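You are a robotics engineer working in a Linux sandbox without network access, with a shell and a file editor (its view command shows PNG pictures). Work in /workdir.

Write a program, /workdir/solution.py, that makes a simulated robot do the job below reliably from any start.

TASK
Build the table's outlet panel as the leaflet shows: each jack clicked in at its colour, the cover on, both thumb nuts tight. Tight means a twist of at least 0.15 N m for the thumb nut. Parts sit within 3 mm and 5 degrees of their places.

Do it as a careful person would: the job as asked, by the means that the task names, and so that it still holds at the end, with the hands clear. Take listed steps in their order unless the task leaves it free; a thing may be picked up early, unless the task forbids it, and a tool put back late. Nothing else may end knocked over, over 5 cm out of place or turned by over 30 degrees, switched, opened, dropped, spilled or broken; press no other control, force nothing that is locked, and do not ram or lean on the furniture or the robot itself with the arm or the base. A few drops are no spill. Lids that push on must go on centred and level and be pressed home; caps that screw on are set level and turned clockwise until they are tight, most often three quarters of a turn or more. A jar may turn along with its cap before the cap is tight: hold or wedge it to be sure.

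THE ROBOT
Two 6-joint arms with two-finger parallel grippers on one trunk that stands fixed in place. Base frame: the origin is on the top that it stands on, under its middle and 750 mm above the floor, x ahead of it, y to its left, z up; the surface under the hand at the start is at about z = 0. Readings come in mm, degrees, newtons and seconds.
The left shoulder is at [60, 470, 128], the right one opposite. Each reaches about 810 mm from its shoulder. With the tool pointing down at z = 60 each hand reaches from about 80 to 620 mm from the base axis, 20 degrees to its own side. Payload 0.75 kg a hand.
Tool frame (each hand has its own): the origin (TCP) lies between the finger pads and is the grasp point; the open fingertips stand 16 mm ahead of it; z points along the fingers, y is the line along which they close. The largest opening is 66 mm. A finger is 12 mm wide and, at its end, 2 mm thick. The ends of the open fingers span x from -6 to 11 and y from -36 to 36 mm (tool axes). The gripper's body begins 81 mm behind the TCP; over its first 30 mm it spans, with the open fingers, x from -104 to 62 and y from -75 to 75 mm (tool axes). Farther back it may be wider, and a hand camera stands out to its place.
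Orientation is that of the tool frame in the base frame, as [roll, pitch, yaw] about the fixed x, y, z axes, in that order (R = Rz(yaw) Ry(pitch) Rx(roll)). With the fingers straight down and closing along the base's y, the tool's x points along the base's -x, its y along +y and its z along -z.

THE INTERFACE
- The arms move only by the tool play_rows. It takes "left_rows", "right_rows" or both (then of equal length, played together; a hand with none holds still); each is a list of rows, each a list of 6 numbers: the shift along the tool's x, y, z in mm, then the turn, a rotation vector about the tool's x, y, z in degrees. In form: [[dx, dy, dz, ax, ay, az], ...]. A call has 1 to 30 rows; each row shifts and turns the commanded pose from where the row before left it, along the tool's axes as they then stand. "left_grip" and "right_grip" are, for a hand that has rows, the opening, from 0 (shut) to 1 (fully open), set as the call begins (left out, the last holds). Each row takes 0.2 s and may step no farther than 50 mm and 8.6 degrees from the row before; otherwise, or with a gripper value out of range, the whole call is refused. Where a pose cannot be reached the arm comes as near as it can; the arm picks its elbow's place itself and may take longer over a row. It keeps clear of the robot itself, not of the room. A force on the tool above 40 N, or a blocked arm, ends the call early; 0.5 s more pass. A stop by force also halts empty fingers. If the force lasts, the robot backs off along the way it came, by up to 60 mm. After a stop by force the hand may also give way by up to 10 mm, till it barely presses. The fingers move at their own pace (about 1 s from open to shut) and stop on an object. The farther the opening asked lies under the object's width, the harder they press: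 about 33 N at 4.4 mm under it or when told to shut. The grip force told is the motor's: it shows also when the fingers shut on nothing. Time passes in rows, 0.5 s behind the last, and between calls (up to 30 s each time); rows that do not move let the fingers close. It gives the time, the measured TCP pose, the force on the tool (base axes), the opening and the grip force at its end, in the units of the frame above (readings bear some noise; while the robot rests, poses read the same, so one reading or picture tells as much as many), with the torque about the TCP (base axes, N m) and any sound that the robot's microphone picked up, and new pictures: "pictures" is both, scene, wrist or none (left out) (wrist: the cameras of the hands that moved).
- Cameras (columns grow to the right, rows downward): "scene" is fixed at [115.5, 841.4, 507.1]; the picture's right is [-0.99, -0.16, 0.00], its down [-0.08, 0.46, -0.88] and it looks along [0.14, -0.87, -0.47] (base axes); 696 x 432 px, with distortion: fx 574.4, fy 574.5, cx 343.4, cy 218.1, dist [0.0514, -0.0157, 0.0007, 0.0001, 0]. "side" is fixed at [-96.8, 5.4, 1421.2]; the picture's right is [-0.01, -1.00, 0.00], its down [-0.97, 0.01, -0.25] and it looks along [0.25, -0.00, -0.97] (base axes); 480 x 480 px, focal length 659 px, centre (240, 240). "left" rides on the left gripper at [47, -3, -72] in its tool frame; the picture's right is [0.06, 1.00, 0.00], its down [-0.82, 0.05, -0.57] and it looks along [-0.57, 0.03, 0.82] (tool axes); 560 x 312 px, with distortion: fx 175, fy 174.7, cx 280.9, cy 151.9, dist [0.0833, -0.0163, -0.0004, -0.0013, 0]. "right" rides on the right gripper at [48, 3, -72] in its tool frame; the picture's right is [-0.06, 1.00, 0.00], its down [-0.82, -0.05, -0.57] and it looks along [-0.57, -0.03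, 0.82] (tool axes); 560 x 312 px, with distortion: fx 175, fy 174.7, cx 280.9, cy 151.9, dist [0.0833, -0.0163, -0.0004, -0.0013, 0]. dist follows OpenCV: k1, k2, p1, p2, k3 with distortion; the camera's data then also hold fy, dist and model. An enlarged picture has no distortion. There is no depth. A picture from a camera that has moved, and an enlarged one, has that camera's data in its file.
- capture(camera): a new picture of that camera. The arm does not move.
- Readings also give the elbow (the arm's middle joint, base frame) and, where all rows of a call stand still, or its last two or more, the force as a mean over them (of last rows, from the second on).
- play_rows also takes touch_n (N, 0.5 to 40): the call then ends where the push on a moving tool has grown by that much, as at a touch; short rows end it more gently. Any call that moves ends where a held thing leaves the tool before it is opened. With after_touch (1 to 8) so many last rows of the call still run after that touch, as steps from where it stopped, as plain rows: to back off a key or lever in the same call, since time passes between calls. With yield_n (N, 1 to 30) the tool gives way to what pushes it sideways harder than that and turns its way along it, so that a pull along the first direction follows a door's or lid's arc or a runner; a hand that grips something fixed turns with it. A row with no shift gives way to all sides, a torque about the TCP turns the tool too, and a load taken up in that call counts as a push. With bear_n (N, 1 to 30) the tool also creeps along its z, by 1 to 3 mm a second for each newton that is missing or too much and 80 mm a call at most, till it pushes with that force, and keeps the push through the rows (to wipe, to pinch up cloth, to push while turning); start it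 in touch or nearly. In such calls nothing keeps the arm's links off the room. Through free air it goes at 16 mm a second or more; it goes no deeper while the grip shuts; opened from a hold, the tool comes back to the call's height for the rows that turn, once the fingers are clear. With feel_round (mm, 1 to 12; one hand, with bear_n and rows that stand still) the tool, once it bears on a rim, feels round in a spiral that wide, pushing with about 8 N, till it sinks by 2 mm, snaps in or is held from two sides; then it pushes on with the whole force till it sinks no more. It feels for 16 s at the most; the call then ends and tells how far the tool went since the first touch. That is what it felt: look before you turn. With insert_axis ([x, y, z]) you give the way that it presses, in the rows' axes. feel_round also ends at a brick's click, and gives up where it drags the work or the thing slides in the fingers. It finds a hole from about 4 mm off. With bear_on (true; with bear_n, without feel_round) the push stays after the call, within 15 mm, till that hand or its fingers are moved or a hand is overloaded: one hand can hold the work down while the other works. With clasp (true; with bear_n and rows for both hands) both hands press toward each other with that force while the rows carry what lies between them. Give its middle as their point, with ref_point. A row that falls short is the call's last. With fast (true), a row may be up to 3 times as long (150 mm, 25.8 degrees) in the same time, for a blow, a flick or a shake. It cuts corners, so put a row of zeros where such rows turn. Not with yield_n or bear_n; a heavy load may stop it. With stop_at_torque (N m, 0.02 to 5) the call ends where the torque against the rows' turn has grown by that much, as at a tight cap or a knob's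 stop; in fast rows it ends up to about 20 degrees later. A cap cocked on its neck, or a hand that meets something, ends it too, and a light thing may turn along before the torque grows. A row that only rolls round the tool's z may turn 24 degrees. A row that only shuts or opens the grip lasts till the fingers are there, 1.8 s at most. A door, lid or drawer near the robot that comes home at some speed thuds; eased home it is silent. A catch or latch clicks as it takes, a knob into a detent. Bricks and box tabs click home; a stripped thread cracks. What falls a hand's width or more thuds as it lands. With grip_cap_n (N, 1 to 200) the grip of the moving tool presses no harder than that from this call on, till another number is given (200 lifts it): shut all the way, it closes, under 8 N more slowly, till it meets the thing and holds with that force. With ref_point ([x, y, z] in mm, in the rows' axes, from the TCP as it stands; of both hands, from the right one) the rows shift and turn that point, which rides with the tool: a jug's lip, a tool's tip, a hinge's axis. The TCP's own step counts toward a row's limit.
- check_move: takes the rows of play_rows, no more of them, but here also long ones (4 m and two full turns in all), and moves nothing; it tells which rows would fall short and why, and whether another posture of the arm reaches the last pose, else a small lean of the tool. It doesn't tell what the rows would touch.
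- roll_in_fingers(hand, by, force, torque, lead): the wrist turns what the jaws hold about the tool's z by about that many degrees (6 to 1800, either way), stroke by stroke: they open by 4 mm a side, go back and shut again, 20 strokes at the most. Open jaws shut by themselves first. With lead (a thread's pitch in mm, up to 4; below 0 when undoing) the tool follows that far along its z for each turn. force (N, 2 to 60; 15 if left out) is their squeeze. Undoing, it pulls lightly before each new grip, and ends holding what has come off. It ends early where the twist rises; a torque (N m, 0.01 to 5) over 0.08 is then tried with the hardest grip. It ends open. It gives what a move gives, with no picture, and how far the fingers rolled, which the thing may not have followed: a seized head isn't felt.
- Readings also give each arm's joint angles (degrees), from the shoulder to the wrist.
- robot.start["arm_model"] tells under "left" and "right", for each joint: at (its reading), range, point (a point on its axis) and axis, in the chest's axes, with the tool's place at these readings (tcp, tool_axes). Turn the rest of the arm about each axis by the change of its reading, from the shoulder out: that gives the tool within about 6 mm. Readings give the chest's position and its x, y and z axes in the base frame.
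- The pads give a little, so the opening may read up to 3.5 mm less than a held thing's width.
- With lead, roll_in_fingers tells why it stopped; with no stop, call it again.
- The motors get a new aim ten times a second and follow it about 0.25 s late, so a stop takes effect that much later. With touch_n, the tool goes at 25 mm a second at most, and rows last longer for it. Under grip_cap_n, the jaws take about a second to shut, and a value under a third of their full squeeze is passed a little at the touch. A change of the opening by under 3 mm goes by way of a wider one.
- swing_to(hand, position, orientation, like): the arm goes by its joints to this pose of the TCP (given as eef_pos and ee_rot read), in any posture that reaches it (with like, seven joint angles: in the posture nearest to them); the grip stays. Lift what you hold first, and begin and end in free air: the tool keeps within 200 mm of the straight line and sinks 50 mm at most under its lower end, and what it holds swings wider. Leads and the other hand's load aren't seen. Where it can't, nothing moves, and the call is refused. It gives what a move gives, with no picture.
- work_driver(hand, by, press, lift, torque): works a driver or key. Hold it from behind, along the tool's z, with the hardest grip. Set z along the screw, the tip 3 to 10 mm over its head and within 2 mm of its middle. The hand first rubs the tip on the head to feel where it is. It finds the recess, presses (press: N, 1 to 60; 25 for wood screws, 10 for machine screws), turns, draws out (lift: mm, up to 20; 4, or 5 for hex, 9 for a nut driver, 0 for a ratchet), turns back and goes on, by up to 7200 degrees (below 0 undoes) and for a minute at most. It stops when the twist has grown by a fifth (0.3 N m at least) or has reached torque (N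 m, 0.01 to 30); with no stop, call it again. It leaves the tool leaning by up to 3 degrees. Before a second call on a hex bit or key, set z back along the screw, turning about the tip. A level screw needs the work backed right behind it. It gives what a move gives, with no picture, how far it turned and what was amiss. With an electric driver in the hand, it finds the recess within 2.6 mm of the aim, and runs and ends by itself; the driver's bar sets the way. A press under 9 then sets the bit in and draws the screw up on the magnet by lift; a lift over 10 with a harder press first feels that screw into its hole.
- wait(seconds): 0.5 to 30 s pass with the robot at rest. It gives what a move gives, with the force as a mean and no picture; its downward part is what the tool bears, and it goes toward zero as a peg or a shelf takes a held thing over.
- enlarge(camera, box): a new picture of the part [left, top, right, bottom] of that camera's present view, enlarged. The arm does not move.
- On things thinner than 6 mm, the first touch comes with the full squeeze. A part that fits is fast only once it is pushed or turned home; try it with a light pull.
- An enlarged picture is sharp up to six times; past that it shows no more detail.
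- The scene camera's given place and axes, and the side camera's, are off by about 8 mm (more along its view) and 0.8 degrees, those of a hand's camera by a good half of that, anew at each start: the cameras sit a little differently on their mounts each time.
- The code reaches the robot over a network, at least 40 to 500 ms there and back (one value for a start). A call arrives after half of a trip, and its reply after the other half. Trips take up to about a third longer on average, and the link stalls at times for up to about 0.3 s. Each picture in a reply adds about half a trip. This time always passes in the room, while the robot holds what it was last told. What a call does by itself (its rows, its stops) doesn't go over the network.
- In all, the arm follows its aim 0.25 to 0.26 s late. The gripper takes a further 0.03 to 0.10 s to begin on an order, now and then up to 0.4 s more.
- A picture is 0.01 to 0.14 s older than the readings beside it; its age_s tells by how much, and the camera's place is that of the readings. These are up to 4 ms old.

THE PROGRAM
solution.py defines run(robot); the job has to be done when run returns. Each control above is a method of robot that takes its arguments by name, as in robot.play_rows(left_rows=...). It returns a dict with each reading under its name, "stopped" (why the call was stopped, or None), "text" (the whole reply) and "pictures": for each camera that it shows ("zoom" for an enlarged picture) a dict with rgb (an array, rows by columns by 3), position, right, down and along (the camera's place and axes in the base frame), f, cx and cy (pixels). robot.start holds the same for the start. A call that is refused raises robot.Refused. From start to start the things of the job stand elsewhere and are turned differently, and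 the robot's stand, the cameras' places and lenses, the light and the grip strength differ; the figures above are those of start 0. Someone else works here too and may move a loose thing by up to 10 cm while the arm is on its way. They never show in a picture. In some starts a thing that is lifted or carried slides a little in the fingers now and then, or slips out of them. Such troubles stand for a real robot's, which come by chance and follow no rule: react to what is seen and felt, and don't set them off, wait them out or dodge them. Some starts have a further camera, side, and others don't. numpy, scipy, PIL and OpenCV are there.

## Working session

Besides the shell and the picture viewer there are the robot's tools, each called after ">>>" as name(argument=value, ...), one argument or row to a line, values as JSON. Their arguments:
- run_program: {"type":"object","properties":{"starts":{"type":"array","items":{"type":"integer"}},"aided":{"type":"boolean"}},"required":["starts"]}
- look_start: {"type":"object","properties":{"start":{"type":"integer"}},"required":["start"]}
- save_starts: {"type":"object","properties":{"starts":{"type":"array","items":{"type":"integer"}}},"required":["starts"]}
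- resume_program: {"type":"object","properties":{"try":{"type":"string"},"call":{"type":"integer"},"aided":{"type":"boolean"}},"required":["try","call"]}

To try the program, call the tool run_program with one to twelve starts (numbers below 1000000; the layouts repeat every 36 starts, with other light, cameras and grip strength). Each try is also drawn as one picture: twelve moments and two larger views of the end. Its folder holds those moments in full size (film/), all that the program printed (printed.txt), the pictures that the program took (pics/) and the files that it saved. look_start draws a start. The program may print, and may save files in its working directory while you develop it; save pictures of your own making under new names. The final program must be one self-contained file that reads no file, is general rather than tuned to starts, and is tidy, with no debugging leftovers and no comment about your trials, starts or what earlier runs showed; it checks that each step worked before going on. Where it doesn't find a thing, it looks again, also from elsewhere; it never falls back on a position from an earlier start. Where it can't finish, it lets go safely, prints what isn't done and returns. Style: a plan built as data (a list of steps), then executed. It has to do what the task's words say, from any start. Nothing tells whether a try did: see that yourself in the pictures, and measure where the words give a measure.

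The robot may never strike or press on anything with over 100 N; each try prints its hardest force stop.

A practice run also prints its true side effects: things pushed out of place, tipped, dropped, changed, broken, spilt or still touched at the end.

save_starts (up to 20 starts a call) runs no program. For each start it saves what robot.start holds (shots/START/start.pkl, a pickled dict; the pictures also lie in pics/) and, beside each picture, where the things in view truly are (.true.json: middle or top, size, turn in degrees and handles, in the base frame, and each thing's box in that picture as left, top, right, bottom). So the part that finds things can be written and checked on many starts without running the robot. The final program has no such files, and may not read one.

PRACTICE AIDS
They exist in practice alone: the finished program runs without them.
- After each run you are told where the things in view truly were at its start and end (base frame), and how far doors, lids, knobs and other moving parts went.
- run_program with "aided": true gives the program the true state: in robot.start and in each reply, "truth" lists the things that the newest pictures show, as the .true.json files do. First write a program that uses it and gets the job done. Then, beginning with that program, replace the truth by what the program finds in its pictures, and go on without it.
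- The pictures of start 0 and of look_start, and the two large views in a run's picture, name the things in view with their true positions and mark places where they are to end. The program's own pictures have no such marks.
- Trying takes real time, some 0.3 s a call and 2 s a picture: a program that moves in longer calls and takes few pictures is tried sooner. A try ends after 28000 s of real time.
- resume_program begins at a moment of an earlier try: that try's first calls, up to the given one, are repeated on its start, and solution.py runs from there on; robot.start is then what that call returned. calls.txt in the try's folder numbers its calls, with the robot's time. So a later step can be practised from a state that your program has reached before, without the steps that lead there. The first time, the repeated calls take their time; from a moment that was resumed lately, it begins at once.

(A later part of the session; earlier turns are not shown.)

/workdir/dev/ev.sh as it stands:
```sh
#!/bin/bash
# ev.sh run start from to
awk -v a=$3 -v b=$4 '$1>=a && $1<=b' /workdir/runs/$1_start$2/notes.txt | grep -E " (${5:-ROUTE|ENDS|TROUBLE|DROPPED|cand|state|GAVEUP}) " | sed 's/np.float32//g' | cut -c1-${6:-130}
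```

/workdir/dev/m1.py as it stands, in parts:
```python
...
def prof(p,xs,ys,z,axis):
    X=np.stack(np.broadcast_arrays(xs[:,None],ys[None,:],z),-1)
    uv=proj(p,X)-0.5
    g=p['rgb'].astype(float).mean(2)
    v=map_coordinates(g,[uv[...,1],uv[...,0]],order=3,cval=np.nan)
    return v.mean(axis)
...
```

>>> run_program(
  starts=[0,1,2,3,4,5],
)

```text
start 0: the program ran to its end; ended at 1523 s after 832 calls; force stops 0; side effects: none; picture: runs/028_start0/film.png
truly, at the start (base frame, mm): outlet chassis middle [400.0, -20.0, 27.0], turned -90.0 degrees; mains module middle [543.0, 322.0, 18.0], turned -81.0 degrees; jack carrier middle [387.0, 261.0, 23.0], turned 64.0 degrees; video module middle [452.0, 313.0, 23.0], turned -106.0 degrees; jack carrier middle [139.0, 112.0, 18.0], turned 36.0 degrees; fuse module middle [163.0, 190.0, 18.0], turned 130.0 degrees; mains module middle [515.0, 40.0, 18.0], turned -129.0 degrees; blank module middle [218.0, 239.0, 18.0], turned -10.0 degrees; charger module middle [222.0, 321.0, 18.0], turned 55.0 degrees; barrier middle [300.0, 230.0, 21.0], turned -90.0 degrees; end block middle [245.0, -172.0, 16.0], turned 2.0 degrees; end block middle [470.0, -350.0, 21.0], turned -68.0 degrees; outlet cover middle [303.0, -12.0, 12.0], turned -90.0 degrees; data jack middle [300.0, -351.0, 18.0], turned -90.0 degrees; data jack middle [272.0, -262.0, 18.0], turned -147.0 degrees; data jack middle [217.0, -386.0, 13.0], turned 95.0 degrees
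truly, at the end (base frame, mm): outlet chassis middle [400.0, -20.0, 27.0], turned -90.0 degrees; mains module middle [400.0, 104.0, 26.0], turned 90.0 degrees; jack carrier middle [400.0, -72.0, 26.0], turned -90.0 degrees; video module middle [452.0, 313.0, 23.0], turned -106.0 degrees; jack carrier middle [139.0, 112.0, 18.0], turned 36.0 degrees; fuse module middle [163.0, 190.0, 18.0], turned 130.0 degrees; mains module middle [401.0, 56.0, 26.0], turned -90.0 degrees; blank module middle [218.0, 239.0, 18.0], turned -10.0 degrees; charger module middle [222.0, 321.0, 18.0], turned 55.0 degrees; barrier middle [300.0, 230.0, 21.0], turned -90.0 degrees; end block middle [245.0, -172.0, 16.0], turned 2.0 degrees; end block middle [165.0, -3.0, 16.0], turned -180.0 degrees; outlet cover middle [303.0, -12.0, 12.0], turned -90.0 degrees; data jack middle [403.0, -61.0, 40.0], turned -90.0 degrees; data jack middle [225.0, -3.0, 13.0], turned 90.0 degrees; data jack middle [217.0, -386.0, 13.0], turned 95.0 degrees
Trouble: the left arm was stopped: the thing left the tool (injected).
Trouble: the mains is not where it was expected.
Trouble: the right arm was stopped: the thing left the tool (injected).
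Trouble: the right arm was stopped: the thing left the tool (injected).
GAVE UP 10 cap
GAVE UP 13 cap
Stopped: cap. Not fitted: end block, end block, cover, nut, nut.
t 1522.8 3017 1467 321 MB

start 1: the program ran to its end; ended at 1738 s after 952 calls; force stops 0; side effects: none; picture: runs/028_start1/film.png
truly, at the start (base frame, mm): outlet chassis middle [430.0, -27.0, 27.0], turned -82.0 degrees; mains module middle [453.0, 347.0, 23.0], turned 22.0 degrees; jack carrier middle [527.0, 248.0, 18.0], turned 90.0 degrees; video module middle [552.0, 353.0, 18.0], turned 28.0 degrees; jack carrier middle [368.0, 357.0, 23.0], turned 34.0 degrees; fuse module middle [156.0, 217.0, 18.0], turned -96.0 degrees; mains module middle [380.0, 230.0, 23.0], turned -90.0 degrees; blank module middle [290.0, 350.0, 23.0], turned 92.0 degrees; charger module middle [162.0, 158.0, 18.0], turned -51.0 degrees; barrier middle [300.0, 230.0, 21.0], turned -90.0 degrees; end block middle [432.0, -260.0, 21.0], turned -76.0 degrees; end block middle [324.0, -465.0, 16.0], turned 154.0 degrees; outlet cover middle [290.0, -11.0, 12.0], turned -93.0 degrees; data jack middle [189.0, -244.0, 13.0], turned -30.0 degrees; data jack middle [271.0, -251.0, 18.0], turned -49.0 degrees; data jack middle [127.0, -317.0, 13.0], turned -74.0 degrees
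truly, at the end (base frame, mm): outlet chassis middle [430.0, -27.0, 27.0], turned -82.0 degrees; mains module middle [453.0, 347.0, 23.0], turned 22.0 degrees; jack carrier middle [527.0, 248.0, 18.0], turned 90.0 degrees; video module middle [552.0, 353.0, 18.0], turned 28.0 degrees; jack carrier middle [444.0, -125.0, 26.0], turned -82.0 degrees; fuse module middle [425.0, 13.0, 26.0], turned -82.0 degrees; mains module middle [380.0, 230.0, 23.0], turned -90.0 degrees; blank module middle [290.0, 350.0, 23.0], turned 92.0 degrees; charger module middle [174.0, 20.0, 21.0], turned 1.0 degrees; barrier middle [292.0, 104.0, 2.0], turned 179.0 degrees; end block middle [452.0, -193.0, 24.0], turned 97.0 degrees; end block middle [408.0, 139.0, 24.0], turned -82.0 degrees; outlet cover middle [289.0, -11.0, 12.0], turned -93.0 degrees; data jack middle [192.0, -243.0, 13.0], turned -30.0 degrees; data jack middle [271.0, -251.0, 18.0], turned -49.0 degrees; data jack middle [445.0, -113.0, 40.0], turned -82.0 degrees
Trouble: the left arm was stopped: the thing left the tool (injected).
Trouble: there is no way to take the barrier.
Trouble: there is no way to take the barrier.
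Trouble: there is no way to take the barrier.
Trouble: there is no way to take the barrier.
Trouble: there is no way to take the barrier.
Trouble: there is no way to take the barrier.
Trouble: there is no way to take the barrier.
Trouble: there is no way to take the barrier.
GAVE UP 0 the barrier could not be fitted
Trouble: the left arm was stopped: the thing left the tool (injected).
Trouble: the charger is not where it was expected.
GAVE UP 4 cap
Trouble: the left arm was stopped: the thing left the tool (injected).
Trouble: the right arm was stopped: the thing left the tool (injected).
The outlet panel is built.
t 1738.0 2738 976 295 MB

start 2: the program ran to its end; ended at 1103 s after 666 calls; force stops 0; side effects: none; picture: runs/028_start2/film.png
truly, at the start (base frame, mm): outlet chassis middle [390.0, -30.0, 27.0], turned -86.0 degrees; mains module middle [433.0, 357.0, 23.0], turned -89.0 degrees; jack carrier middle [559.0, 349.0, 18.0], turned 27.0 degrees; video module middle [485.0, 55.0, 18.0], turned -161.0 degrees; jack carrier middle [344.0, 320.0, 23.0], turned 89.0 degrees; fuse module middle [461.0, 290.0, 23.0], turned -145.0 degrees; mains module middle [210.0, 100.0, 18.0], turned 71.0 degrees; blank module middle [191.0, 349.0, 18.0], turned -137.0 degrees; charger module middle [198.0, 234.0, 18.0], turned 96.0 degrees; barrier middle [300.0, 230.0, 21.0], turned -90.0 degrees; end block middle [191.0, -347.0, 16.0], turned 0.0 degrees; end block middle [463.0, -276.0, 21.0], turned -112.0 degrees; outlet cover middle [284.0, -15.0, 12.0], turned -91.0 degrees; data jack middle [274.0, -407.0, 18.0], turned -161.0 degrees; data jack middle [126.0, -155.0, 13.0], turned 179.0 degrees; data jack middle [209.0, -404.0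, 13.0], turned 73.0 degrees
truly, at the end (base frame, mm): outlet chassis middle [390.0, -30.0, 27.0], turned -86.0 degrees; mains module middle [433.0, 357.0, 23.0], turned -89.0 degrees; jack carrier middle [394.0, -81.0, 26.0], turned -86.0 degrees; video module middle [391.0, -45.0, 26.0], turned 94.0 degrees; jack carrier middle [398.0, -128.0, 26.0], turned -86.0 degrees; fuse module middle [461.0, 290.0, 23.0], turned -145.0 degrees; mains module middle [210.0, 100.0, 18.0], turned 71.0 degrees; blank module middle [400.0, -165.0, 26.0], turned -86.0 degrees; charger module middle [198.0, 234.0, 18.0], turned 96.0 degrees; barrier middle [300.0, 230.0, 21.0], turned -90.0 degrees; end block middle [379.0, 137.0, 24.0], turned -86.0 degrees; end block middle [402.0, -197.0, 24.0], turned -86.0 degrees; outlet cover middle [284.0, -15.0, 12.0], turned -91.0 degrees; data jack middle [274.0, -407.0, 18.0], turned -161.0 degrees; data jack middle [126.0, -155.0, 13.0], turned 179.0 degrees; data jack middle [209.0, -404.0, 13.0], turned 73.0 degrees
Trouble: the right arm was stopped: the thing left the tool (injected).
Trouble: the left arm was stopped: the thing left the tool (injected).
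Trouble: the right arm was stopped: the thing left the tool (injected).
Trouble: the right arm was stopped: the thing left the tool (injected).
Trouble: the end block is not where it was expected.
The outlet panel is built.
t 1103.0 1549 380 295 MB

start 3: the program ran to its end; ended at 2038 s after 1011 calls; force stops 0; side effects: none; picture: runs/028_start3/film.png
truly, at the start (base frame, mm): outlet chassis middle [400.0, -70.0, 27.0], turned -90.0 degrees; mains module middle [518.0, 381.0, 18.0], turned 171.0 degrees; jack carrier middle [495.0, 41.0, 18.0], turned 103.0 degrees; video module middle [437.0, 161.0, 23.0], turned 85.0 degrees; jack carrier middle [454.0, 248.0, 23.0], turned 83.0 degrees; fuse module middle [172.0, 110.0, 18.0], turned 104.0 degrees; mains module middle [553.0, 239.0, 18.0], turned -173.0 degrees; blank module middle [272.0, 303.0, 23.0], turned 5.0 degrees; charger module middle [288.0, 229.0, 23.0], turned -93.0 degrees; barrier middle [300.0, 180.0, 21.0], turned -90.0 degrees; end block middle [498.0, -100.0, 16.0], turned -131.0 degrees; end block middle [502.0, -230.0, 16.0], turned 166.0 degrees; outlet cover middle [304.0, -73.0, 12.0], turned -89.0 degrees; data jack middle [104.0, -288.0, 13.0], turned 55.0 degrees; data jack middle [358.0, -319.0, 18.0], turned -84.0 degrees; data jack middle [215.0, -395.0, 13.0], turned -64.0 degrees
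truly, at the end (base frame, mm): outlet chassis middle [398.0, -70.0, 27.0], turned -91.0 degrees; mains module middle [168.0, 0.0, 18.0], turned 0.0 degrees; jack carrier middle [495.0, 41.0, 18.0], turned 103.0 degrees; video module middle [437.0, 161.0, 23.0], turned 85.0 degrees; jack carrier middle [454.0, 248.0, 23.0], turned 83.0 degrees; fuse module middle [398.0, -30.0, 26.0], turned 89.0 degrees; mains module middle [572.0, 240.0, 18.0], turned 180.0 degrees; blank module middle [272.0, 303.0, 23.0], turned 5.0 degrees; charger module middle [288.0, 229.0, 23.0], turned -93.0 degrees; barrier middle [300.0, 180.0, 21.0], turned -90.0 degrees; end block middle [396.0, -239.0, 24.0], turned 89.0 degrees; end block middle [400.0, 98.0, 24.0], turned -91.0 degrees; outlet cover middle [320.0, -78.0, 16.0], turned 93.0 degrees; data jack middle [104.0, -288.0, 13.0], turned 55.0 degrees; data jack middle [358.0, -319.0, 18.0], turned -84.0 degrees; data jack middle [215.0, -395.0, 13.0], turned -64.0 degrees
Trouble: the left arm was stopped: the thing left the tool (injected).
GAVE UP 1 cap
Trouble: the right arm was stopped: the thing left the tool (injected).
Trouble: the right arm was stopped: the thing left the tool (injected).
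Trouble: the cover does not go in.
Trouble: the cover is not where it was expected.
GAVE UP 15 cap
Trouble: the right arm was stopped: the thing left the tool (injected).
GAVE UP 16 cap
Stopped: cap. Not fitted: nut, nut.
t 2037.9 2102 317 338 MB

start 4: the program ran to its end; ended at 2252 s after 1006 calls; force stops 0; side effects: none; picture: runs/028_start4/film.png
truly, at the start (base frame, mm): outlet chassis middle [346.0, -70.0, 27.0], turned -90.0 degrees; mains module middle [506.0, 157.0, 18.0], turned -87.0 degrees; jack carrier middle [391.0, 182.0, 23.0], turned 51.0 degrees; video module middle [468.0, 36.0, 18.0], turned 123.0 degrees; jack carrier middle [419.0, 329.0, 23.0], turned -174.0 degrees; fuse module middle [313.0, 289.0, 23.0], turned -94.0 degrees; mains module middle [92.0, 201.0, 18.0], turned -128.0 degrees; blank module middle [259.0, 218.0, 23.0], turned -79.0 degrees; charger module middle [166.0, 194.0, 18.0], turned 26.0 degrees; barrier middle [250.0, 180.0, 21.0], turned -90.0 degrees; end block middle [504.0, -459.0, 16.0], turned 107.0 degrees; end block middle [402.0, -522.0, 16.0], turned -86.0 degrees; outlet cover middle [186.0, -70.0, 12.0], turned -111.0 degrees; data jack middle [221.0, -428.0, 18.0], turned -165.0 degrees; data jack middle [160.0, -345.0, 13.0], turned -75.0 degrees; data jack middle [271.0, -548.0, 13.0], turned 118.0 degrees
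truly, at the end (base frame, mm): outlet chassis middle [345.0, -70.0, 27.0], turned -90.0 degrees; mains module middle [506.0, 157.0, 18.0], turned -87.0 degrees; jack carrier middle [345.0, -122.0, 26.0], turned -90.0 degrees; video module middle [468.0, 36.0, 18.0], turned 123.0 degrees; jack carrier middle [419.0, 329.0, 23.0], turned -174.0 degrees; fuse module middle [313.0, 289.0, 23.0], turned -94.0 degrees; mains module middle [345.0, 6.0, 26.0], turned -90.0 degrees; blank module middle [344.0, -205.0, 26.0], turned -90.0 degrees; charger module middle [166.0, 194.0, 18.0], turned 26.0 degrees; barrier middle [345.0, -70.0, 24.0], turned -90.0 degrees; end block middle [345.0, 98.0, 24.0], turned -90.0 degrees; end block middle [402.0, -522.0, 16.0], turned -86.0 degrees; outlet cover middle [186.0, -70.0, 12.0], turned -110.0 degrees; data jack middle [221.0, -428.0, 18.0], turned -165.0 degrees; data jack middle [123.0, -18.0, 13.0], turned 150.0 degrees; data jack middle [271.0, -548.0, 13.0], turned 118.0 degrees
Trouble: the left arm was stopped: the thing left the tool (injected).
Trouble: the mains is not where it was expected.
Trouble: the left arm was stopped: the thing left the tool (injected).
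Trouble: the right arm was stopped: the thing left the tool (injected).
Trouble: the right arm was stopped: the thing left the tool (injected).
GAVE UP 10 cap
Trouble: the end block does not go in.
GAVE UP 13 cap
The outlet panel is built.
t 2251.9 2623 675 294 MB

start 5: the program ran to its end; ended at 1591 s after 932 calls; force stops 0; side effects: none; picture: runs/028_start5/film.png
truly, at the start (base frame, mm): outlet chassis middle [430.0, -22.0, 27.0], turned -91.0 degrees; mains module middle [390.0, 299.0, 23.0], turned 34.0 degrees; jack carrier middle [146.0, 255.0, 18.0], turned -69.0 degrees; video module middle [539.0, 351.0, 18.0], turned 5.0 degrees; jack carrier middle [531.0, 482.0, 18.0], turned -167.0 degrees; fuse module middle [470.0, 263.0, 23.0], turned 151.0 degrees; mains module middle [540.0, 281.0, 18.0], turned -7.0 degrees; blank module middle [138.0, 172.0, 18.0], turned 124.0 degrees; charger module middle [278.0, 321.0, 23.0], turned -23.0 degrees; barrier middle [300.0, 230.0, 21.0], turned -90.0 degrees; end block middle [548.0, -289.0, 16.0], turned 32.0 degrees; end block middle [537.0, -398.0, 16.0], turned -173.0 degrees; outlet cover middle [279.0, -11.0, 12.0], turned -97.0 degrees; data jack middle [327.0, -334.0, 18.0], turned 21.0 degrees; data jack middle [211.0, -255.0, 13.0], turned 92.0 degrees; data jack middle [103.0, -282.0, 13.0], turned 44.0 degrees
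truly, at the end (base frame, mm): outlet chassis middle [428.0, -21.0, 27.0], turned -90.0 degrees; mains module middle [390.0, 299.0, 23.0], turned 34.0 degrees; jack carrier middle [146.0, 255.0, 18.0], turned -69.0 degrees; video module middle [428.0, -37.0, 26.0], turned -90.0 degrees; jack carrier middle [428.0, -120.0, 26.0], turned -90.0 degrees; fuse module middle [470.0, 263.0, 23.0], turned 151.0 degrees; mains module middle [540.0, 281.0, 18.0], turned -7.0 degrees; blank module middle [138.0, 172.0, 18.0], turned 124.0 degrees; charger module middle [428.0, -6.0, 26.0], turned -90.0 degrees; barrier middle [300.0, 230.0, 21.0], turned -90.0 degrees; end block middle [548.0, -289.0, 16.0], turned 32.0 degrees; end block middle [428.0, -189.0, 24.0], turned 90.0 degrees; outlet cover middle [428.0, -21.0, 31.0], turned 90.0 degrees; data jack middle [327.0, -334.0, 18.0], turned 21.0 degrees; data jack middle [211.0, -255.0, 13.0], turned 92.0 degrees; data jack middle [431.0, -109.0, 40.0], turned -90.0 degrees
Trouble: the left arm was stopped: the thing left the tool (injected).
Trouble: the charger is not where it was expected.
Trouble: the left arm was stopped: the thing left the tool (injected).
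Trouble: the right arm was stopped: the thing left the tool (injected).
Trouble: the left arm was stopped: the thing left the tool (injected).
GAVE UP 17 cap
The outlet panel is built.
t 1590.5 2345 649 348 MB
```

```bash
cd /workdir && python3 - <<'E'
import pstats
p=pstats.Stats('runs/028_start1/prof.out'); p.sort_stats('cumulative')
import io,sys
s=io.StringIO(); p.stream=s; p.print_stats(45); print('\n'.join(l[:150] for l in s.getvalue().split('\n') if l.strip()))
E
```

```text
Tue Dec 22 08:07:04 2026    runs/028_start1/prof.out
         76667518 function calls (76558906 primitive calls) in 974.523 seconds
   Ordered by: cumulative time
   List reduced from 892 to 45 due to restriction <45>
   ncalls  tottime  percall  cumtime  percall filename:lineno(function)
        1    0.000    0.000  974.550  974.550 solution.py:2222(run)
       18    0.000    0.000  857.972   47.665 solution.py:2318(_c2)
       18    0.000    0.000  857.971   47.665 solution.py:2288(_carry)
        7    0.001    0.000  857.641  122.520 solution.py:2173(carry_out)
       19    0.003    0.000  606.503   31.921 solution.py:1834(fetch)
       17    0.000    0.000  604.816   35.577 solution.py:2006(insert)
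       26    0.062    0.002  554.840   21.340 solution.py:1810(route)
      212    0.015    0.000  450.204    2.124 solution.py:1795(onward)
     5818    2.720    0.000  413.762    0.071 solution.py:1387(best_route)
    83287    6.322    0.000  398.206    0.005 solution.py:1318(cost)
   176256   51.372    0.000  352.612    0.002 solution.py:1309(gap)
       11    0.001    0.000  232.287   21.117 solution.py:1533(find_again)
       37    0.011    0.000  232.285    6.278 solution.py:1539(rounds)
       12    0.001    0.000  223.289   18.607 solution.py:2159(recover)
   185244  215.833    0.001  215.833    0.001 {built-in method numpy._core._multiarray_umath.c_einsum}
       21    0.013    0.001  173.843    8.278 solution.py:1481(identify)
       53    0.508    0.010  169.120    3.191 solution.py:1110(find_parts)
   146585    2.042    0.000  142.740    0.001 solution.py:1332(posture)
      946    0.040    0.000  135.765    0.144 solution.py:2254(fit)
      946    1.206    0.001  135.692    0.143 solution.py:441(fit)
49464/48742    0.177    0.000  134.424    0.003 {built-in method builtins.sorted}
      240    1.566    0.007  133.273    0.555 solution.py:1347(grasps)
   294334    5.818    0.000  129.022    0.000 solution.py:607(joints_for)
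     7356   10.820    0.001  115.437    0.016 solution.py:358(__init__)
        6    0.004    0.001  108.013   18.002 solution.py:1497(identify_fallen)
      158    1.254    0.008  107.990    0.683 solution.py:1056(guesses)
      158   25.013    0.158  103.077    0.652 solution.py:1026(outlines)
      787    0.044    0.000   95.009    0.121 solution.py:1073(examine)
  4127456   84.479    0.000   84.479    0.000 {method 'reduce' of 'numpy.ufunc' objects}
    27604    5.585    0.000   83.306    0.003 solution.py:296(cast)
     9485    0.053    0.000   79.491    0.008 solution.py:1113(<genexpr>)
      553    0.012    0.000   77.052    0.139 solution.py:1100(confirm)
  1656490    7.980    0.000   69.940    0.000 solution.py:72(norm)
    76239   48.955    0.001   69.125    0.001 solution.py:150(cast)
        1    0.001    0.001   59.842   59.842 solution.py:1422(calibrate)
        1    0.001    0.001   56.544   56.544 solution.py:1523(find_all)
   298874   20.859    0.000   53.317    0.000 solution.py:506(joints)
   326012    6.786    0.000   53.133    0.000 solution.py:595(footing)
        2    0.010    0.005   52.815   26.407 solution.py:903(tour)
       16    0.001    0.000   52.119    3.257 solution.py:895(look)
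```

```bash
cd /workdir && dev/ev.sh 028 0 150 900 'ROUTE|ENDS|TROUBLE|DROPPED|cand|state|GAVEUP|fallen|wriggle' 140 | tail -60
```

```text
237 304 cand black carrier [144.3 116.2  16.3] 0.77 0.77 0
237 304 state cal
237 304 ROUTE mains left 0 42.0 2 True [405.6 108.9] lean 0 0 
258 352 state 1
258 352 ROUTE mains left -20 45.0 11 False [170.   0.] lean 0 0 
276 386 ROUTE mains left 0 42.0 2 True [405.3  61.4] lean 0 0 
289 407 DROPPED 2 13 26 [311.4, 26.9, 117.5]
289 407 TROUBLE the left arm was stopped: the thing left the tool (injected)
304 427 cand mains [243.8  22.1  25. ] 0.77 0.62 90
313 445 cand mains [243.6  23.3  25.3] 0.82 0.67 90
321 463 fallen mains [243.4  20.3  25.5] 0.90 0.88 0.75 88 True
321 463 ROUTE mains right -28 42.0 12 False [170.   0.] lean 88 0 
345 521 cand mains [169.9   1.   19.1] 0.84 0.84 0
345 521 ROUTE mains left 0 42.0 -2 True [405.7  61.8] lean 0 0 
351 531 TROUBLE the mains is not where it was expected
368 555 cand mains [109.9  13.8  18.8] 0.68 0.69 0
378 577 cand mains [109.9  13.8  18.8] 0.68 0.84 0
383 587 ROUTE mains left -20 45.0 2 False [170.   0.] lean 0 0 
402 620 ROUTE mains left 0 42.0 -3 True [405.5  61.6] lean 0 0 
426 659 state 2
426 659 ROUTE white carrier left 0 42.0 1 False [170.   0.] lean 0 0 
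444 690 ROUTE white carrier right 0 42.0 2 True [406.  -67.7] lean 0 0 
473 735 state 7
475 738 ROUTE red jack right 0 17.0 1 True [408.4 -56.9] lean 0 0 
491 764 DROPPED 9 13 24 [395.2, -166.1, 120.4]
491 764 TROUBLE the right arm was stopped: the thing left the tool (injected)
516 809 fallen red jack [ 381.7 -195.9   32.2] 1.25 1.19 0.90 1 True
516 809 ROUTE red jack right -1 17.0 6 False [170.   0.] lean 1 0 
539 852 cand red jack [169.2   0.3  15.4] 0.86 0.86 0
539 852 ROUTE red jack right -5 17.0 1 True [408.4 -56.3] lean 0 0 
563 890 state 9
563 890 ROUTE yellow jack right 0 17.0 1 True [409.  -78.8] lean 0 0 
576 911 DROPPED 10 16 17 [408.3, -90.3, 122.0]
576 911 TROUBLE the right arm was stopped: the thing left the tool (injected)
601 956 fallen yellow jack [394.  -77.1  55. ] 1.15 1.28 0.85 90 True
601 956 ROUTE yellow jack right -45 15.0 40 False [150.   0.] lean 90 0 
631 1039 cand yellow jack [151.9   1.7  16.4] 0.62 0.61 180
640 1056 cand yellow jack [152.1   1.6  16. ] 0.57 0.57 180
642 1058 cand yellow jack [146.9 -15.7  15. ] 0.40 0.53 90
651 1076 fallen yellow jack [151.    0.4  10.4] 1.30 1.39 0.70 178 True
651 1076 ROUTE yellow jack left -2 17.0 3 False [230.   0.] lean 178 180 
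680 1150 cand yellow jack [233.7  -1.1  15.7] 0.58 0.61 180
689 1167 cand yellow jack [231.3  -2.9  15.6] 0.66 0.69 180
695 1184 fallen yellow jack [231.7  -1.   10.6] 1.28 1.44 0.74 180 True
695 1184 ROUTE yellow jack left 0 15.0 0 False [230.   0.] lean 180 180 
720 1256 cand yellow jack [234.2  -0.7  16. ] 0.56 0.45 180
733 1277 cand yellow jack [232.4  -2.4  15.9] 0.68 0.71 180
739 1295 fallen yellow jack [232.3  -1.1  11.4] 1.29 1.42 0.73 180 True
739 1295 ROUTE yellow jack right 0 15.0 1 False [230.   0.] lean 180 180 
765 1366 cand yellow jack [230.2  -0.4  15.8] 0.61 0.68 180
775 1389 cand yellow jack [230.2  -0.4  15.8] 0.61 0.67 180
781 1408 fallen yellow jack [230.8   0.8  10.7] 1.38 1.41 0.72 180 True
781 1408 ROUTE yellow jack left 0 17.0 2 False [230.   0.] lean 180 180 
784 1444 GAVEUP 10 cap
791 1453 state 10
791 1453 ROUTE end block right 0 41.8 2 True [ 405.7 -184.2] lean 0 0 
811 1492 wriggle [-0.4 -0.   9.6  0.6  1.  -0.5] [9.8, 8.4, 3.4]
818 1500 GAVEUP 13 cap
```

```bash
cd /workdir && F='ROUTE|ENDS|TROUBLE|DROPPED|cand|state|GAVEUP|fallen|wriggle|down'; echo == 1; dev/ev.sh 028 1 150 1000 "$F" 120 | awk '/state cal/{p=1} p' | uniq -f2 | head -64
```

```text
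== 1
```

```bash
cd /workdir && F='ROUTE|ENDS|TROUBLE|DROPPED|cand|state|GAVEUP|fallen|wriggle|down'; echo == 3; dev/ev.sh 028 3 150 1100 "$F" 120 | awk '/state cal/{p=1} p' | head -90
```

```text
== 3
```

```bash
cd /workdir && F='ROUTE|ENDS|TROUBLE|DROPPED|cand|state|GAVEUP|fallen|wriggle|down'; echo == 1; dev/ev.sh 028 1 0 1000 "$F" 120 | awk '/state cal/{p=1} p' | grep -v "no way" | head -64
```

```text
== 1
132 191 state cal
132 191 ROUTE barrier left -19 41.8 62 True [430.1 -29.1] lean 1 0 
148 248 DROPPED 0 23 30 [378.0, 90.6, 114.7]
148 248 TROUBLE the left arm was stopped: the thing left the tool (injected)
163 268 cand barrier [288.6 130.3  23.6] 0.43 0.28 90
165 271 cand barrier [295.7 122.4  22.6] 0.41 0.28 90
167 273 cand barrier [306.3 113.5  23.4] 0.41 0.20 90
175 286 cand barrier [288.6 130.3  23.6] 0.43 0.34 90
177 288 cand barrier [295.7 122.4  22.6] 0.41 0.37 90
179 291 cand barrier [306.3 113.5  23.4] 0.41 0.21 90
187 308 fallen barrier [294.2 101.4   7.4] 1.25 1.07 0.75 111 True
209 344 cand barrier [279.9 111.4  23.3] 0.49 0.27 90
211 346 cand barrier [287.1 124.   23.4] 0.40 0.26 90
213 348 cand barrier [296.1 114.1  23.4] 0.39 0.29 90
221 361 cand barrier [279.9 111.4  23.3] 0.49 0.28 90
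223 363 cand barrier [297.4 123.6  24. ] 0.39 0.31 90
227 366 cand barrier [296.1 114.1  23.4] 0.39 0.32 90
233 384 fallen barrier [292.5 103.2   2.5] 1.13 1.03 0.73 123 False
239 393 fallen barrier [293.1 102.4   2.9] 0.79 1.12 0.89 81 True
270 443 cand barrier [280.  111.5  23.1] 0.45 0.34 90
272 445 cand barrier [295.5 114.6  23.4] 0.42 0.33 90
274 447 cand barrier [287.1 124.1  23.4] 0.39 0.30 90
282 460 cand barrier [280.  111.5  23.1] 0.45 0.34 90
284 463 cand barrier [295.5 114.6  23.4] 0.42 0.33 90
288 466 cand barrier [282.1  96.6  23.4] 0.38 0.33 90
294 484 fallen barrier [294.1 103.    6.5] 1.14 1.08 0.73 117 True
312 515 GAVEUP 0 the barrier could not be fitted
321 528 state 0
323 530 ROUTE fuse left -10 42.0 10 True [425.3  11.5] lean 0 0 
342 560 down fuse [0. 0.] [ 0.2 -0.4  0.1  0.2 -0.2  0.1] [6.6, -5.6, 10.7] True
346 564 state 3
346 564 ROUTE charger left -15 42.0 20 True [428.1 -13.6] lean 0 0 
362 597 DROPPED 4 16 30 [203.2, 113.2, 116.9]
362 597 TROUBLE the left arm was stopped: the thing left the tool (injected)
377 622 cand charger [ 60.1 157.3  11.6] 0.77 0.55 90
381 631 cand charger [  9.4 -37.2  25.5] 0.38 0.03 90
393 653 cand charger [ 59.8 157.2  10.9] 0.76 0.62 90
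401 658 cand charger [  8.5 -26.   22.4] 0.40 0.18 180
410 677 fallen charger [ 60.1 155.5   9.6] 1.15 1.08 0.88 94 True
410 677 ROUTE charger left -4 42.0 8 False [219.1 -15.8] lean 94 90 
434 748 cand charger [211.6  -0.6  13.2] 0.78 0.75 90
445 769 cand charger [212.   -0.   13.2] 0.83 0.83 90
448 779 ENDS charger 0 True 70.2 65.3
448 779 ROUTE charger right -30 42.0 16 False [170.   0.] lean 90 0 
453 804 TROUBLE the charger is not where it was expected
469 832 cand charger [215.9  52.1  11.2] 0.89 0.70 90
483 858 cand charger [215.9  52.1  11.2] 0.89 0.67 90
489 876 fallen charger [215.2  49.8  11.6] 1.26 1.18 0.87 88 True
489 876 ROUTE charger left -28 42.0 16 False [170.   0.] lean 88 0 
517 941 cand charger [172.7  -2.   18.7] 0.80 0.74 179
526 960 cand charger [172.6  -0.8  20. ] 0.87 0.78 179
526 960 ROUTE charger right -1 42.0 -3 False [210.   0.] lean 179 180 
542 1013 ROUTE charger left -30 22.4 9 False [170.   38.3] lean 180 90 
565 1086 ROUTE charger right -30 22.4 7 False [170.   0.] lean 90 0 
567 1100 GAVEUP 4 cap
576 1112 state 4
576 1112 ROUTE black carrier left -10 42.0 5 False [110.   0.] lean 0 0 
590 1145 DROPPED 8 16 30 [301.8, 157.2, 111.4]
590 1145 TROUBLE the left arm was stopped: the thing left the tool (injected)
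605 1167 cand black carrier [323.5 199.   21.2] 0.40 0.30 1
614 1183 cand black carrier [323.5 199.   21.2] 0.40 0.26 1
622 1205 fallen black carrier [321.9 205.1  30.9] 0.86 0.82 0.86 60 True
622 1205 ROUTE black carrier left -20 42.0 30 False [210. -40.] lean 60 0 
648 1271 cand black carrier [212.  -40.1  18.6] 0.79 0.79 1
```

```bash
cd /workdir && F='ROUTE|ENDS|TROUBLE|DROPPED|cand|state|GAVEUP|fallen|wriggle|down'; echo == 3; dev/ev.sh 028 3 0 1100 "$F" 120 | awk '/state cal/{p=1} p' | head -90
```

```text
== 3
137 259 state cal
137 259 ROUTE mains left 0 42.0 2 True [403.5  54.6] lean 0 0 
150 284 DROPPED 1 5 14 [474.3, 177.1, 117.5]
150 284 TROUBLE the left arm was stopped: the thing left the tool (injected)
167 317 cand mains [500.8 249.4  20.4] 0.53 0.47 90
169 321 cand mains [567.  181.   22.4] 0.55 0.25 90
177 339 cand mains [509.3 249.7  24.5] 0.52 0.39 0
179 343 cand mains [473.8 373.   26.3] 0.43 0.45 90
183 350 cand mains [571.5 176.7  20.5] 0.35 0.45 1
189 371 fallen mains [576.1 241.5  19.3] 0.77 0.60 0.77 12 False
195 384 fallen mains [524.6 249.   23.8] 0.73 0.64 0.78 21 False
201 397 fallen mains [395.5  15.2  32.2] 0.53 0.43 0.36 113 True
302 553 cand mains [ 386.3 -488.2   23.5] 0.57 0.40 90
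302 553 ROUTE mains left -19 42.0 21 False [170.   0.] lean 21 0 
330 612 cand mains [172.5  -2.9  20.2] 0.74 0.59 0
337 627 cand mains [171.8  -1.8  19.3] 0.76 0.76 0
337 627 ROUTE mains left 0 42.0 1 True [404.5  54.8] lean 0 0 
358 674 GAVEUP 1 cap
372 704 state 1
372 704 ROUTE fuse right -10 42.0 12 True [403.7 -29.7] lean 0 0 
383 726 DROPPED 3 0 9 [248.0, 66.6, 115.2]
383 726 TROUBLE the right arm was stopped: the thing left the tool (injected)
399 754 cand fuse [172.  110.3  19.4] 0.90 0.90 0
399 754 ROUTE fuse right -10 42.0 9 True [404.4 -29.3] lean 0 0 
420 799 down fuse [0. 0.] [ 1.2  0.2 -0.2 -0.2 -0.5 -0. ] [4.2, 4.7, 8.5] True
424 804 state 3
424 804 ROUTE end block right -10 41.8 10 True [ 403.6 -238.3] lean 0 0 
449 856 wriggle [-0.4  0.5  8.9  0.9  0.4 -0. ] [6.6, 5.2, 2.2]
450 857 down end block [0. 0.] [-0.5  0.4  8.8  0.6  0.2  0.2] [-11.3, -8.4, 10.6] False
468 892 wriggle [ 0.2 -0.   9.3  0.9  0.4 -0.2] [9.8, 8.1, 4.1]
470 894 down end block [0.4 0. ] [ 0.7 -0.1  0.3  0.4  0.1  0.1] [1.8, 1.1, 12.5] True
474 900 state 13
474 900 ROUTE end block right 0 41.8 2 False [230.  40.] lean 0 0 
493 948 ROUTE end block left 0 41.8 2 True [404.9  98.9] lean 0 0 
517 1000 wriggle [ 0.6  0.9  9.6  0.8 -0.5  0.1] [-8.9, 10.8, 5.6]
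518 1001 down end block [0. 0.] [ 0.7  1.   9.5  0.8 -0.5  0.1] [3.3, -2.8, 13.3] False
532 1024 down end block [0. 0.] [-1.7  3.5 30.4  0.9 -1.  -0.3] [2.5, -2.9, 12.9] None
544 1048 down end block [0. 0.] [ 1.3 -0.2 -0.8 -0.  -0.  -0.2] [-0.1, -0.9, 7.4] True
548 1053 state 14
548 1053 ROUTE cover right 0 51.0 8 True [402.9 -70.2] lean 0 0 
564 1089 DROPPED 15 23 25 [399.7, -79.1, 119.5]
564 1089 TROUBLE the right arm was stopped: the thing left the tool (injected)
577 1111 cand cover [ 563.7 -190.2   11.6] 0.42 0.42 0
583 1120 cand cover [ 563.4 -198.5   11.4] 0.38 0.38 0
682 1281 cand cover [328.9 -79.8  13.1] 0.47 0.47 0
682 1281 cand cover [737.5 516.1  14.3] 0.37 0.37 0
682 1281 ROUTE cover right -4 51.0 3 True [404.1 -69.7] lean 1 0 
701 1330 down cover [0.  0.6] [-0.4 -0.7 42.6 -0.8 -0.6  0. ] [3.6, 4.1, 20.8] None
706 1339 down cover [0.  0.6] [-0.7  0.7 45.  -0.   0.2  0.1] [0.8, 1.4, 2.6] None
713 1349 down cover [0.  0.6] [ 0.8  1.6 43.1  0.3  0.  -0.2] [-0.6, -1.7, 1.5] None
714 1352 TROUBLE the cover does not go in
732 1387 ROUTE cover right -6 51.0 6 True [403.9 -69.4] lean 2 0 
738 1400 TROUBLE the cover is not where it was expected
749 1419 cand cover [326.9 -87.2   8.4] 0.50 0.50 1
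759 1442 cand cover [327.1 -78.7  17.7] 0.54 0.54 1
759 1442 cand cover [ 564.3 -190.9   10.8] 0.45 0.45 1
759 1442 ROUTE cover right -10 51.0 8 True [403.7 -69.7] lean 9 0 
769 1490 GAVEUP 15 cap
783 1514 state 15
783 1514 ROUTE nut right 0 24.1 6 True [ 403.8 -238.2] lean 0 0 
803 1552 DROPPED 16 15 30 [416.4, -407.5, 108.2]
803 1552 TROUBLE the right arm was stopped: the thing left the tool (injected)
816 1572 cand nut [ 416.6 -435.6   10. ] 0.79 0.79 0
816 1572 ROUTE nut right 0 24.1 2 True [ 404.2 -237.9] lean 0 0 
850 1636 down nut [0. 0.] [ 0.1 -1.6  2.7 -0.5 -0.3 -0. ] [-3.8, -2.3, 10.1] True
1004 2024 GAVEUP 16 cap
```

```bash
cd /workdir && F='ROUTE|ENDS|TROUBLE|DROPPED|state|GAVEUP|fallen|wriggle|down end'; for s in 4 5 2; do echo == $s; dev/ev.sh 028 $s 0 1100 "$F" 110 | awk '/state cal/{p=1} p' | grep -v " state " | head -58; done; echo; grep -E "wriggle|down end" runs/028_start1/notes.txt | cut -c1-120
```

```text
== 4
135 254 ROUTE barrier left -17 41.8 61 True [352.6 -70. ] lean 3 0 
151 286 DROPPED 0 6 30 [277.8, 126.8, 109.2]
151 286 TROUBLE the left arm was stopped: the thing left the tool (injected)
170 325 ENDS barrier 0 True 72.4 65.2
170 325 ROUTE barrier left -20 41.8 12 False [150.    4.2] lean 90 90 
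190 393 ROUTE barrier left -50 41.8 36 False [150.  40.] lean 90 0 
217 471 ROUTE barrier right -6 4.0 2 True [352.2 -69.8] lean 2 0 
245 530 ROUTE mains left 0 42.0 2 True [351.8   6.5] lean 0 0 
250 540 TROUBLE the mains is not where it was expected
270 574 ROUTE mains left -5 42.0 5 True [351.9   6.6] lean 0 0 
287 610 DROPPED 2 4 11 [275.4, 20.2, 114.7]
287 610 TROUBLE the left arm was stopped: the thing left the tool (injected)
302 640 ROUTE mains left -5 42.0 1 True [352.1   6.6] lean 0 0 
326 688 ROUTE blank left 0 42.0 1 False [150.   0.] lean 0 0 
344 734 ROUTE blank right 0 42.0 3 True [ 352.6 -205.3] lean 0 0 
358 764 DROPPED 6 3 12 [282.3, -101.1, 115.8]
358 764 TROUBLE the right arm was stopped: the thing left the tool (injected)
396 849 fallen blank [532.4  71.4  39.8] 0.64 0.41 0.54 28 False
402 861 fallen blank [499.1  49.9 110.8] 0.62 0.32 0.40 133 False
409 879 fallen blank [202.  -49.6  31.4] 0.57 0.60 0.83 44 True
409 879 ROUTE blank right -14 22.4 17 False [150.   0.] lean 44 0 
435 942 ROUTE blank right 0 42.0 3 True [ 352.  -205.8] lean 0 0 
462 998 ROUTE white carrier left 0 42.0 1 False [150.   0.] lean 0 0 
483 1044 ROUTE white carrier right 0 42.0 3 True [ 352.7 -122.1] lean 0 0 
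509 1096 ROUTE yellow jack right -5 17.0 6 True [ 355.1 -133. ] lean 0 0 
523 1128 DROPPED 10 23 29 [334.9, -161.3, 124.7]
523 1128 TROUBLE the right arm was stopped: the thing left the tool (injected)
557 1192 fallen yellow jack [ 193.8 -222.4    5.1] 1.41 1.45 0.86 87 True
563 1229 ROUTE yellow jack right -5 17.0 27 False [143.5  28.7] lean 87 90 
610 1361 fallen yellow jack [150.5  43.4  11.3] 1.43 1.37 0.69 86 True
610 1361 ROUTE yellow jack left -17 15.0 8 False [156.5  28.7] lean 86 90 
661 1495 fallen yellow jack [149.6  41.2   7.9] 1.44 1.47 0.85 87 True
661 1495 ROUTE yellow jack right -42 17.0 53 False [130. -20.] lean 87 0 
711 1637 fallen yellow jack [127.6 -18.2   9.6] 1.35 1.29 0.69 179 True
727 1695 GAVEUP 10 cap
734 1706 ROUTE end block right 0 41.8 2 True [ 352.2 -238.8] lean 0 0 
767 1778 wriggle [-0.2 -0.6  7.5  0.5  0.6 -0.3] [10.5, 9.1, 1.8]
768 1780 down end block [0. 0.] [-0.4 -0.8  7.5  0.3  0.5 -0.2] [-9.0, -7.5, 8.7] False
790 1823 wriggle [-0.4 -0.4  7.5  0.7  0.7  0.1] [8.7, 8.5, 2.4]
792 1826 down end block [0.2 0.2] [-1.8  0.1  5.8  0.5  0.7  0.1] [-0.5, 0.0, 19.0] False
818 1879 wriggle [-1.4  0.6  8.   0.6  0.7 -0.1] [10.1, 7.5, 4.2]
820 1882 down end block [0.2 0.2] [-1.8  0.9  6.7  0.5  0.5 -0.1] [-3.0, -4.0, 25.9] False
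842 1926 wriggle [-1.4  0.3  8.1  0.7  0.5 -0.2] [9.5, 10.2, -0.9]
843 1927 down end block [0.2 0.2] [-1.4  0.7  7.8  0.3  0.4 -0.6] [-9.7, -4.0, 7.2] False
863 1966 wriggle [-1.4 -0.4  8.4  0.5  0.5 -0. ] [13.2, 10.6, 0.3]
864 1967 down end block [0.2 0.2] [-1.7  0.   8.1  0.5  0.5 -0.1] [-9.0, -4.2, 10.1] False
888 2014 wriggle [-1.9  0.1  7.5  0.7  0.6 -0.2] [7.6, 8.2, -2.8]
890 2016 down end block [0.2 0.2] [-2.7  0.5  6.3  0.3  0.7 -0.5] [-6.2, -4.5, 21.4] False
901 2035 down end block [0.2 0.2] [-0.5 -1.3 51.   0.1  0.2  0.1] [1.4, 0.8, 5.3] None
915 2066 wriggle [-1.2 -0.8  8.   0.5  0.4  0.1] [10.0, 8.6, 1.0]
916 2067 down end block [0.2 0.2] [-1.4  0.   8.2  0.4  0.6 -0.5] [-10.6, -4.1, 7.5] False
917 2070 TROUBLE the end block does not go in
934 2106 ROUTE end block right 0 41.8 0 True [ 349.5 -238.9] lean 0 0 
955 2149 GAVEUP 13 cap
969 2180 ROUTE end block left 0 41.8 2 True [352.9  98.3] lean 0 0 
995 2231 down end block [0. 0.] [-0.4 -0.4  0.6  0.1  0.  -0. ] [4.1, -5.8, 11.3] True
== 5
239 283 ROUTE charger left -15 42.0 20 True [436.5  -0.6] lean 0 0 
255 306 DROPPED 4 14 15 [430.3, 5.2, 120.0]
255 306 TROUBLE the left arm was stopped: the thing left the tool (injected)
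288 362 fallen charger [490.   45.9  16.5] 1.04 1.08 0.85 105 True
288 362 ROUTE charger left -25 42.0 19 False [219.1  15.8] lean 105 90 
329 466 fallen charger [212.1   0.1  11.1] 1.09 1.26 0.83 89 True
329 466 ROUTE charger left -30 42.0 16 False [170. -20.] lean 89 0 
338 514 TROUBLE the charger is not where it was expected
347 528 ROUTE charger right -53 42.0 17 False [210.   0.] lean 98 0 
373 615 ROUTE charger left -15 42.0 13 True [437.   -0.1] lean 0 0 
396 652 ROUTE video left 0 22.4 2 False [170.   0.] lean 0 0 
409 675 DROPPED 5 9 28 [401.8, 169.3, 114.1]
409 675 TROUBLE the left arm was stopped: the thing left the tool (injected)
438 722 fallen video [412.8 252.5  17.1] 1.34 1.16 0.78 88 True
438 722 ROUTE video left -2 42.0 10 False [151.7 -20. ] lean 88 90 
468 799 ENDS video 0 True 69.0 65.4
468 799 ROUTE video left -30 42.0 19 False [170.   0.] lean 90 0 
494 848 ROUTE video right -5 42.0 1 True [436.8 -31.7] lean 0 0 
521 892 ROUTE black carrier left 0 42.0 2 False [170.   0.] lean 0 0 
540 928 ROUTE black carrier right 0 42.0 2 True [ 435.8 -115.3] lean 0 0 
569 975 ROUTE blue jack right 0 17.0 3 True [ 438.9 -104.6] lean 0 0 
585 997 DROPPED 11 7 20 [242.2, -178.1, 116.7]
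585 997 TROUBLE the right arm was stopped: the thing left the tool (injected)
598 1012 ROUTE blue jack right -5 17.0 4 True [ 438.6 -104.4] lean 0 0 
618 1043 ROUTE end block right 0 41.8 3 True [ 435.4 -184.8] lean 0 0 
639 1078 wriggle [-0.2 -0.8  9.   0.7  0.6  0.1] [11.5, 9.1, 2.4]
640 1079 down end block [0. 0.] [-0.3 -0.6  9.1  0.3  0.3  0.1] [-10.2, -9.2, 7.8] False
656 1103 wriggle [-0.5  0.2  9.1  0.6  0.8  0.1] [9.8, 8.2, 2.0]
658 1105 down end block [0.2 0.2] [ 0.2  0.5  0.2  0.2  0.4 -0. ] [4.9, 4.1, 12.5] True
662 1109 ROUTE cover right -10 51.0 16 True [436.4 -15.8] lean 0 0 
697 1162 ROUTE nut right 0 24.1 6 False [170.   0.] lean 0 0 
725 1209 ROUTE nut left 0 24.1 8 True [437.5 152.2] lean 0 0 
748 1244 DROPPED 17 9 16 [386.7, 109.5, 116.3]
748 1244 TROUBLE the left arm was stopped: the thing left the tool (injected)
761 1263 ROUTE nut left 0 24.1 2 True [437.5 152.5] lean 0 0 
918 1572 GAVEUP 17 cap
== 2
135 199 ROUTE video left -10 22.4 6 False [170.   0.] lean 0 0 
158 246 ROUTE video right 0 42.0 2 True [390.5 -43.7] lean 0 0 
187 291 ROUTE blank left 0 22.4 2 False [170.   0.] lean 0 0 
206 321 ROUTE blank right 0 42.0 2 True [ 400.3 -163.5] lean 0 0 
220 344 DROPPED 6 4 14 [293.0, -65.5, 112.8]
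220 344 TROUBLE the right arm was stopped: the thing left the tool (injected)
233 360 ROUTE blank right -5 42.0 2 True [ 400.2 -163. ] lean 0 0 
266 412 ROUTE white carrier left 0 42.0 2 False [170.   0.] lean 0 0 
280 441 DROPPED 7 17 18 [169.6, -7.0, 78.6]
280 441 TROUBLE the left arm was stopped: the thing left the tool (injected)
293 456 ROUTE white carrier right -5 42.0 1 True [393.2 -79.4] lean 0 0 
326 510 ROUTE black carrier left 0 45.0 1 False [170.   0.] lean 0 0 
347 547 ROUTE black carrier right 0 42.0 2 True [ 397.4 -127. ] lean 0 0 
372 588 ROUTE green jack right 0 17.0 4 True [ 400.6 -137.9] lean 0 0 
385 606 DROPPED 12 4 7 [399.5, -148.3, 122.7]
385 606 TROUBLE the right arm was stopped: the thing left the tool (injected)
416 659 fallen green jack [ 364.1 -194.9   15.6] 1.07 1.16 0.78 86 True
416 659 ROUTE green jack right -29 26.0 70 False [170.  -7.] lean 86 90 
446 738 ENDS green jack 0 True 81.0 75.8
446 738 ROUTE green jack right -50 17.0 27 False [190.   0.] lean 90 0 
469 807 ROUTE green jack right -5 17.0 1 True [ 400.8 -137.6] lean 0 0 
493 844 ROUTE end block right 0 41.8 2 True [ 402.8 -196.6] lean 0 0 
508 873 DROPPED 13 25 29 [401.3, -196.9, 129.8]
508 873 TROUBLE the right arm was stopped: the thing left the tool (injected)
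529 905 TROUBLE the end block is not where it was expected
540 926 ENDS end block 0 True 45.9 41.6
540 926 ROUTE end block right -6 41.8 0 True [ 402.4 -195.6] lean 1 0 
561 954 down end block [-0.4  0.4] [-3.6  3.5 39.2  1.7  0.9  0.2] [-3.3, -1.9, 29.8] None
579 982 wriggle [-1.   0.1 10.4  0.6  0.5 -0.1] [9.8, 8.6, 2.3]
580 983 down end block [-0.4  0.4] [-1.5  0.6 10.4  0.6  0.2  0.2] [-10.4, -7.8, 9.9] False
598 1006 down end block [-0.2  0.4] [-0.7 -0.1  3.  -0.   0.2 -0.3] [-2.3, -2.4, 15.1] True
608 1017 ROUTE end block right 0 29.8 2 False [170.   0.] lean 0 0 
629 1048 ROUTE end block left 0 41.8 2 True [376.6 139.9] lean 0 0 
655 1088 down end block [0. 0.] [ 1.2  0.5  0.  -0.1 -0.1  0.1] [1.9, -0.6, 12.2] True

812 1536 wriggle [ 0.7  0.9  8.9  0.5 -0.1  0.4] [13.0, 8.9, 1.5]
813 1536 down end block [0. 0.] [0.4 1.  8.7 0.6 0.1 0.1] [-5.4, -3.8, 7.0] False
833 1566 wriggle [-0.6  0.2  9.   0.5  0.4  0. ] [12.9, 8.3, 2.2]
834 1567 down end block [0. 0.] [-0.7  0.2  8.9  0.5  0.4  0. ] [-12.1, -8.4, 6.7] False
850 1588 down end block [ 0.2 -0.2] [ 0.1  0.   0.2  0.2 -0.  -0.1] [2.5, 1.8, 8.9] True
906 1672 down end block [0. 0.] [ 1.6  0.6 33.   0.7 -0.4 -0.5] [-3.7, 4.4, 25.7] None
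924 1701 wriggle [ 0.7  1.1  9.4  0.6 -0.6  0.3] [-8.1, 6.9, 4.9]
925 1702 down end block [0. 0.] [ 0.8  1.1  9.3  0.5 -0.5  0.1] [1.5, -0.9, 9.9] False
941 1722 down end block [0. 0.] [ 0.3 -0.2  1.3  0.  -0.2 -0. ] [1.0, 0.9, 12.8] True
```

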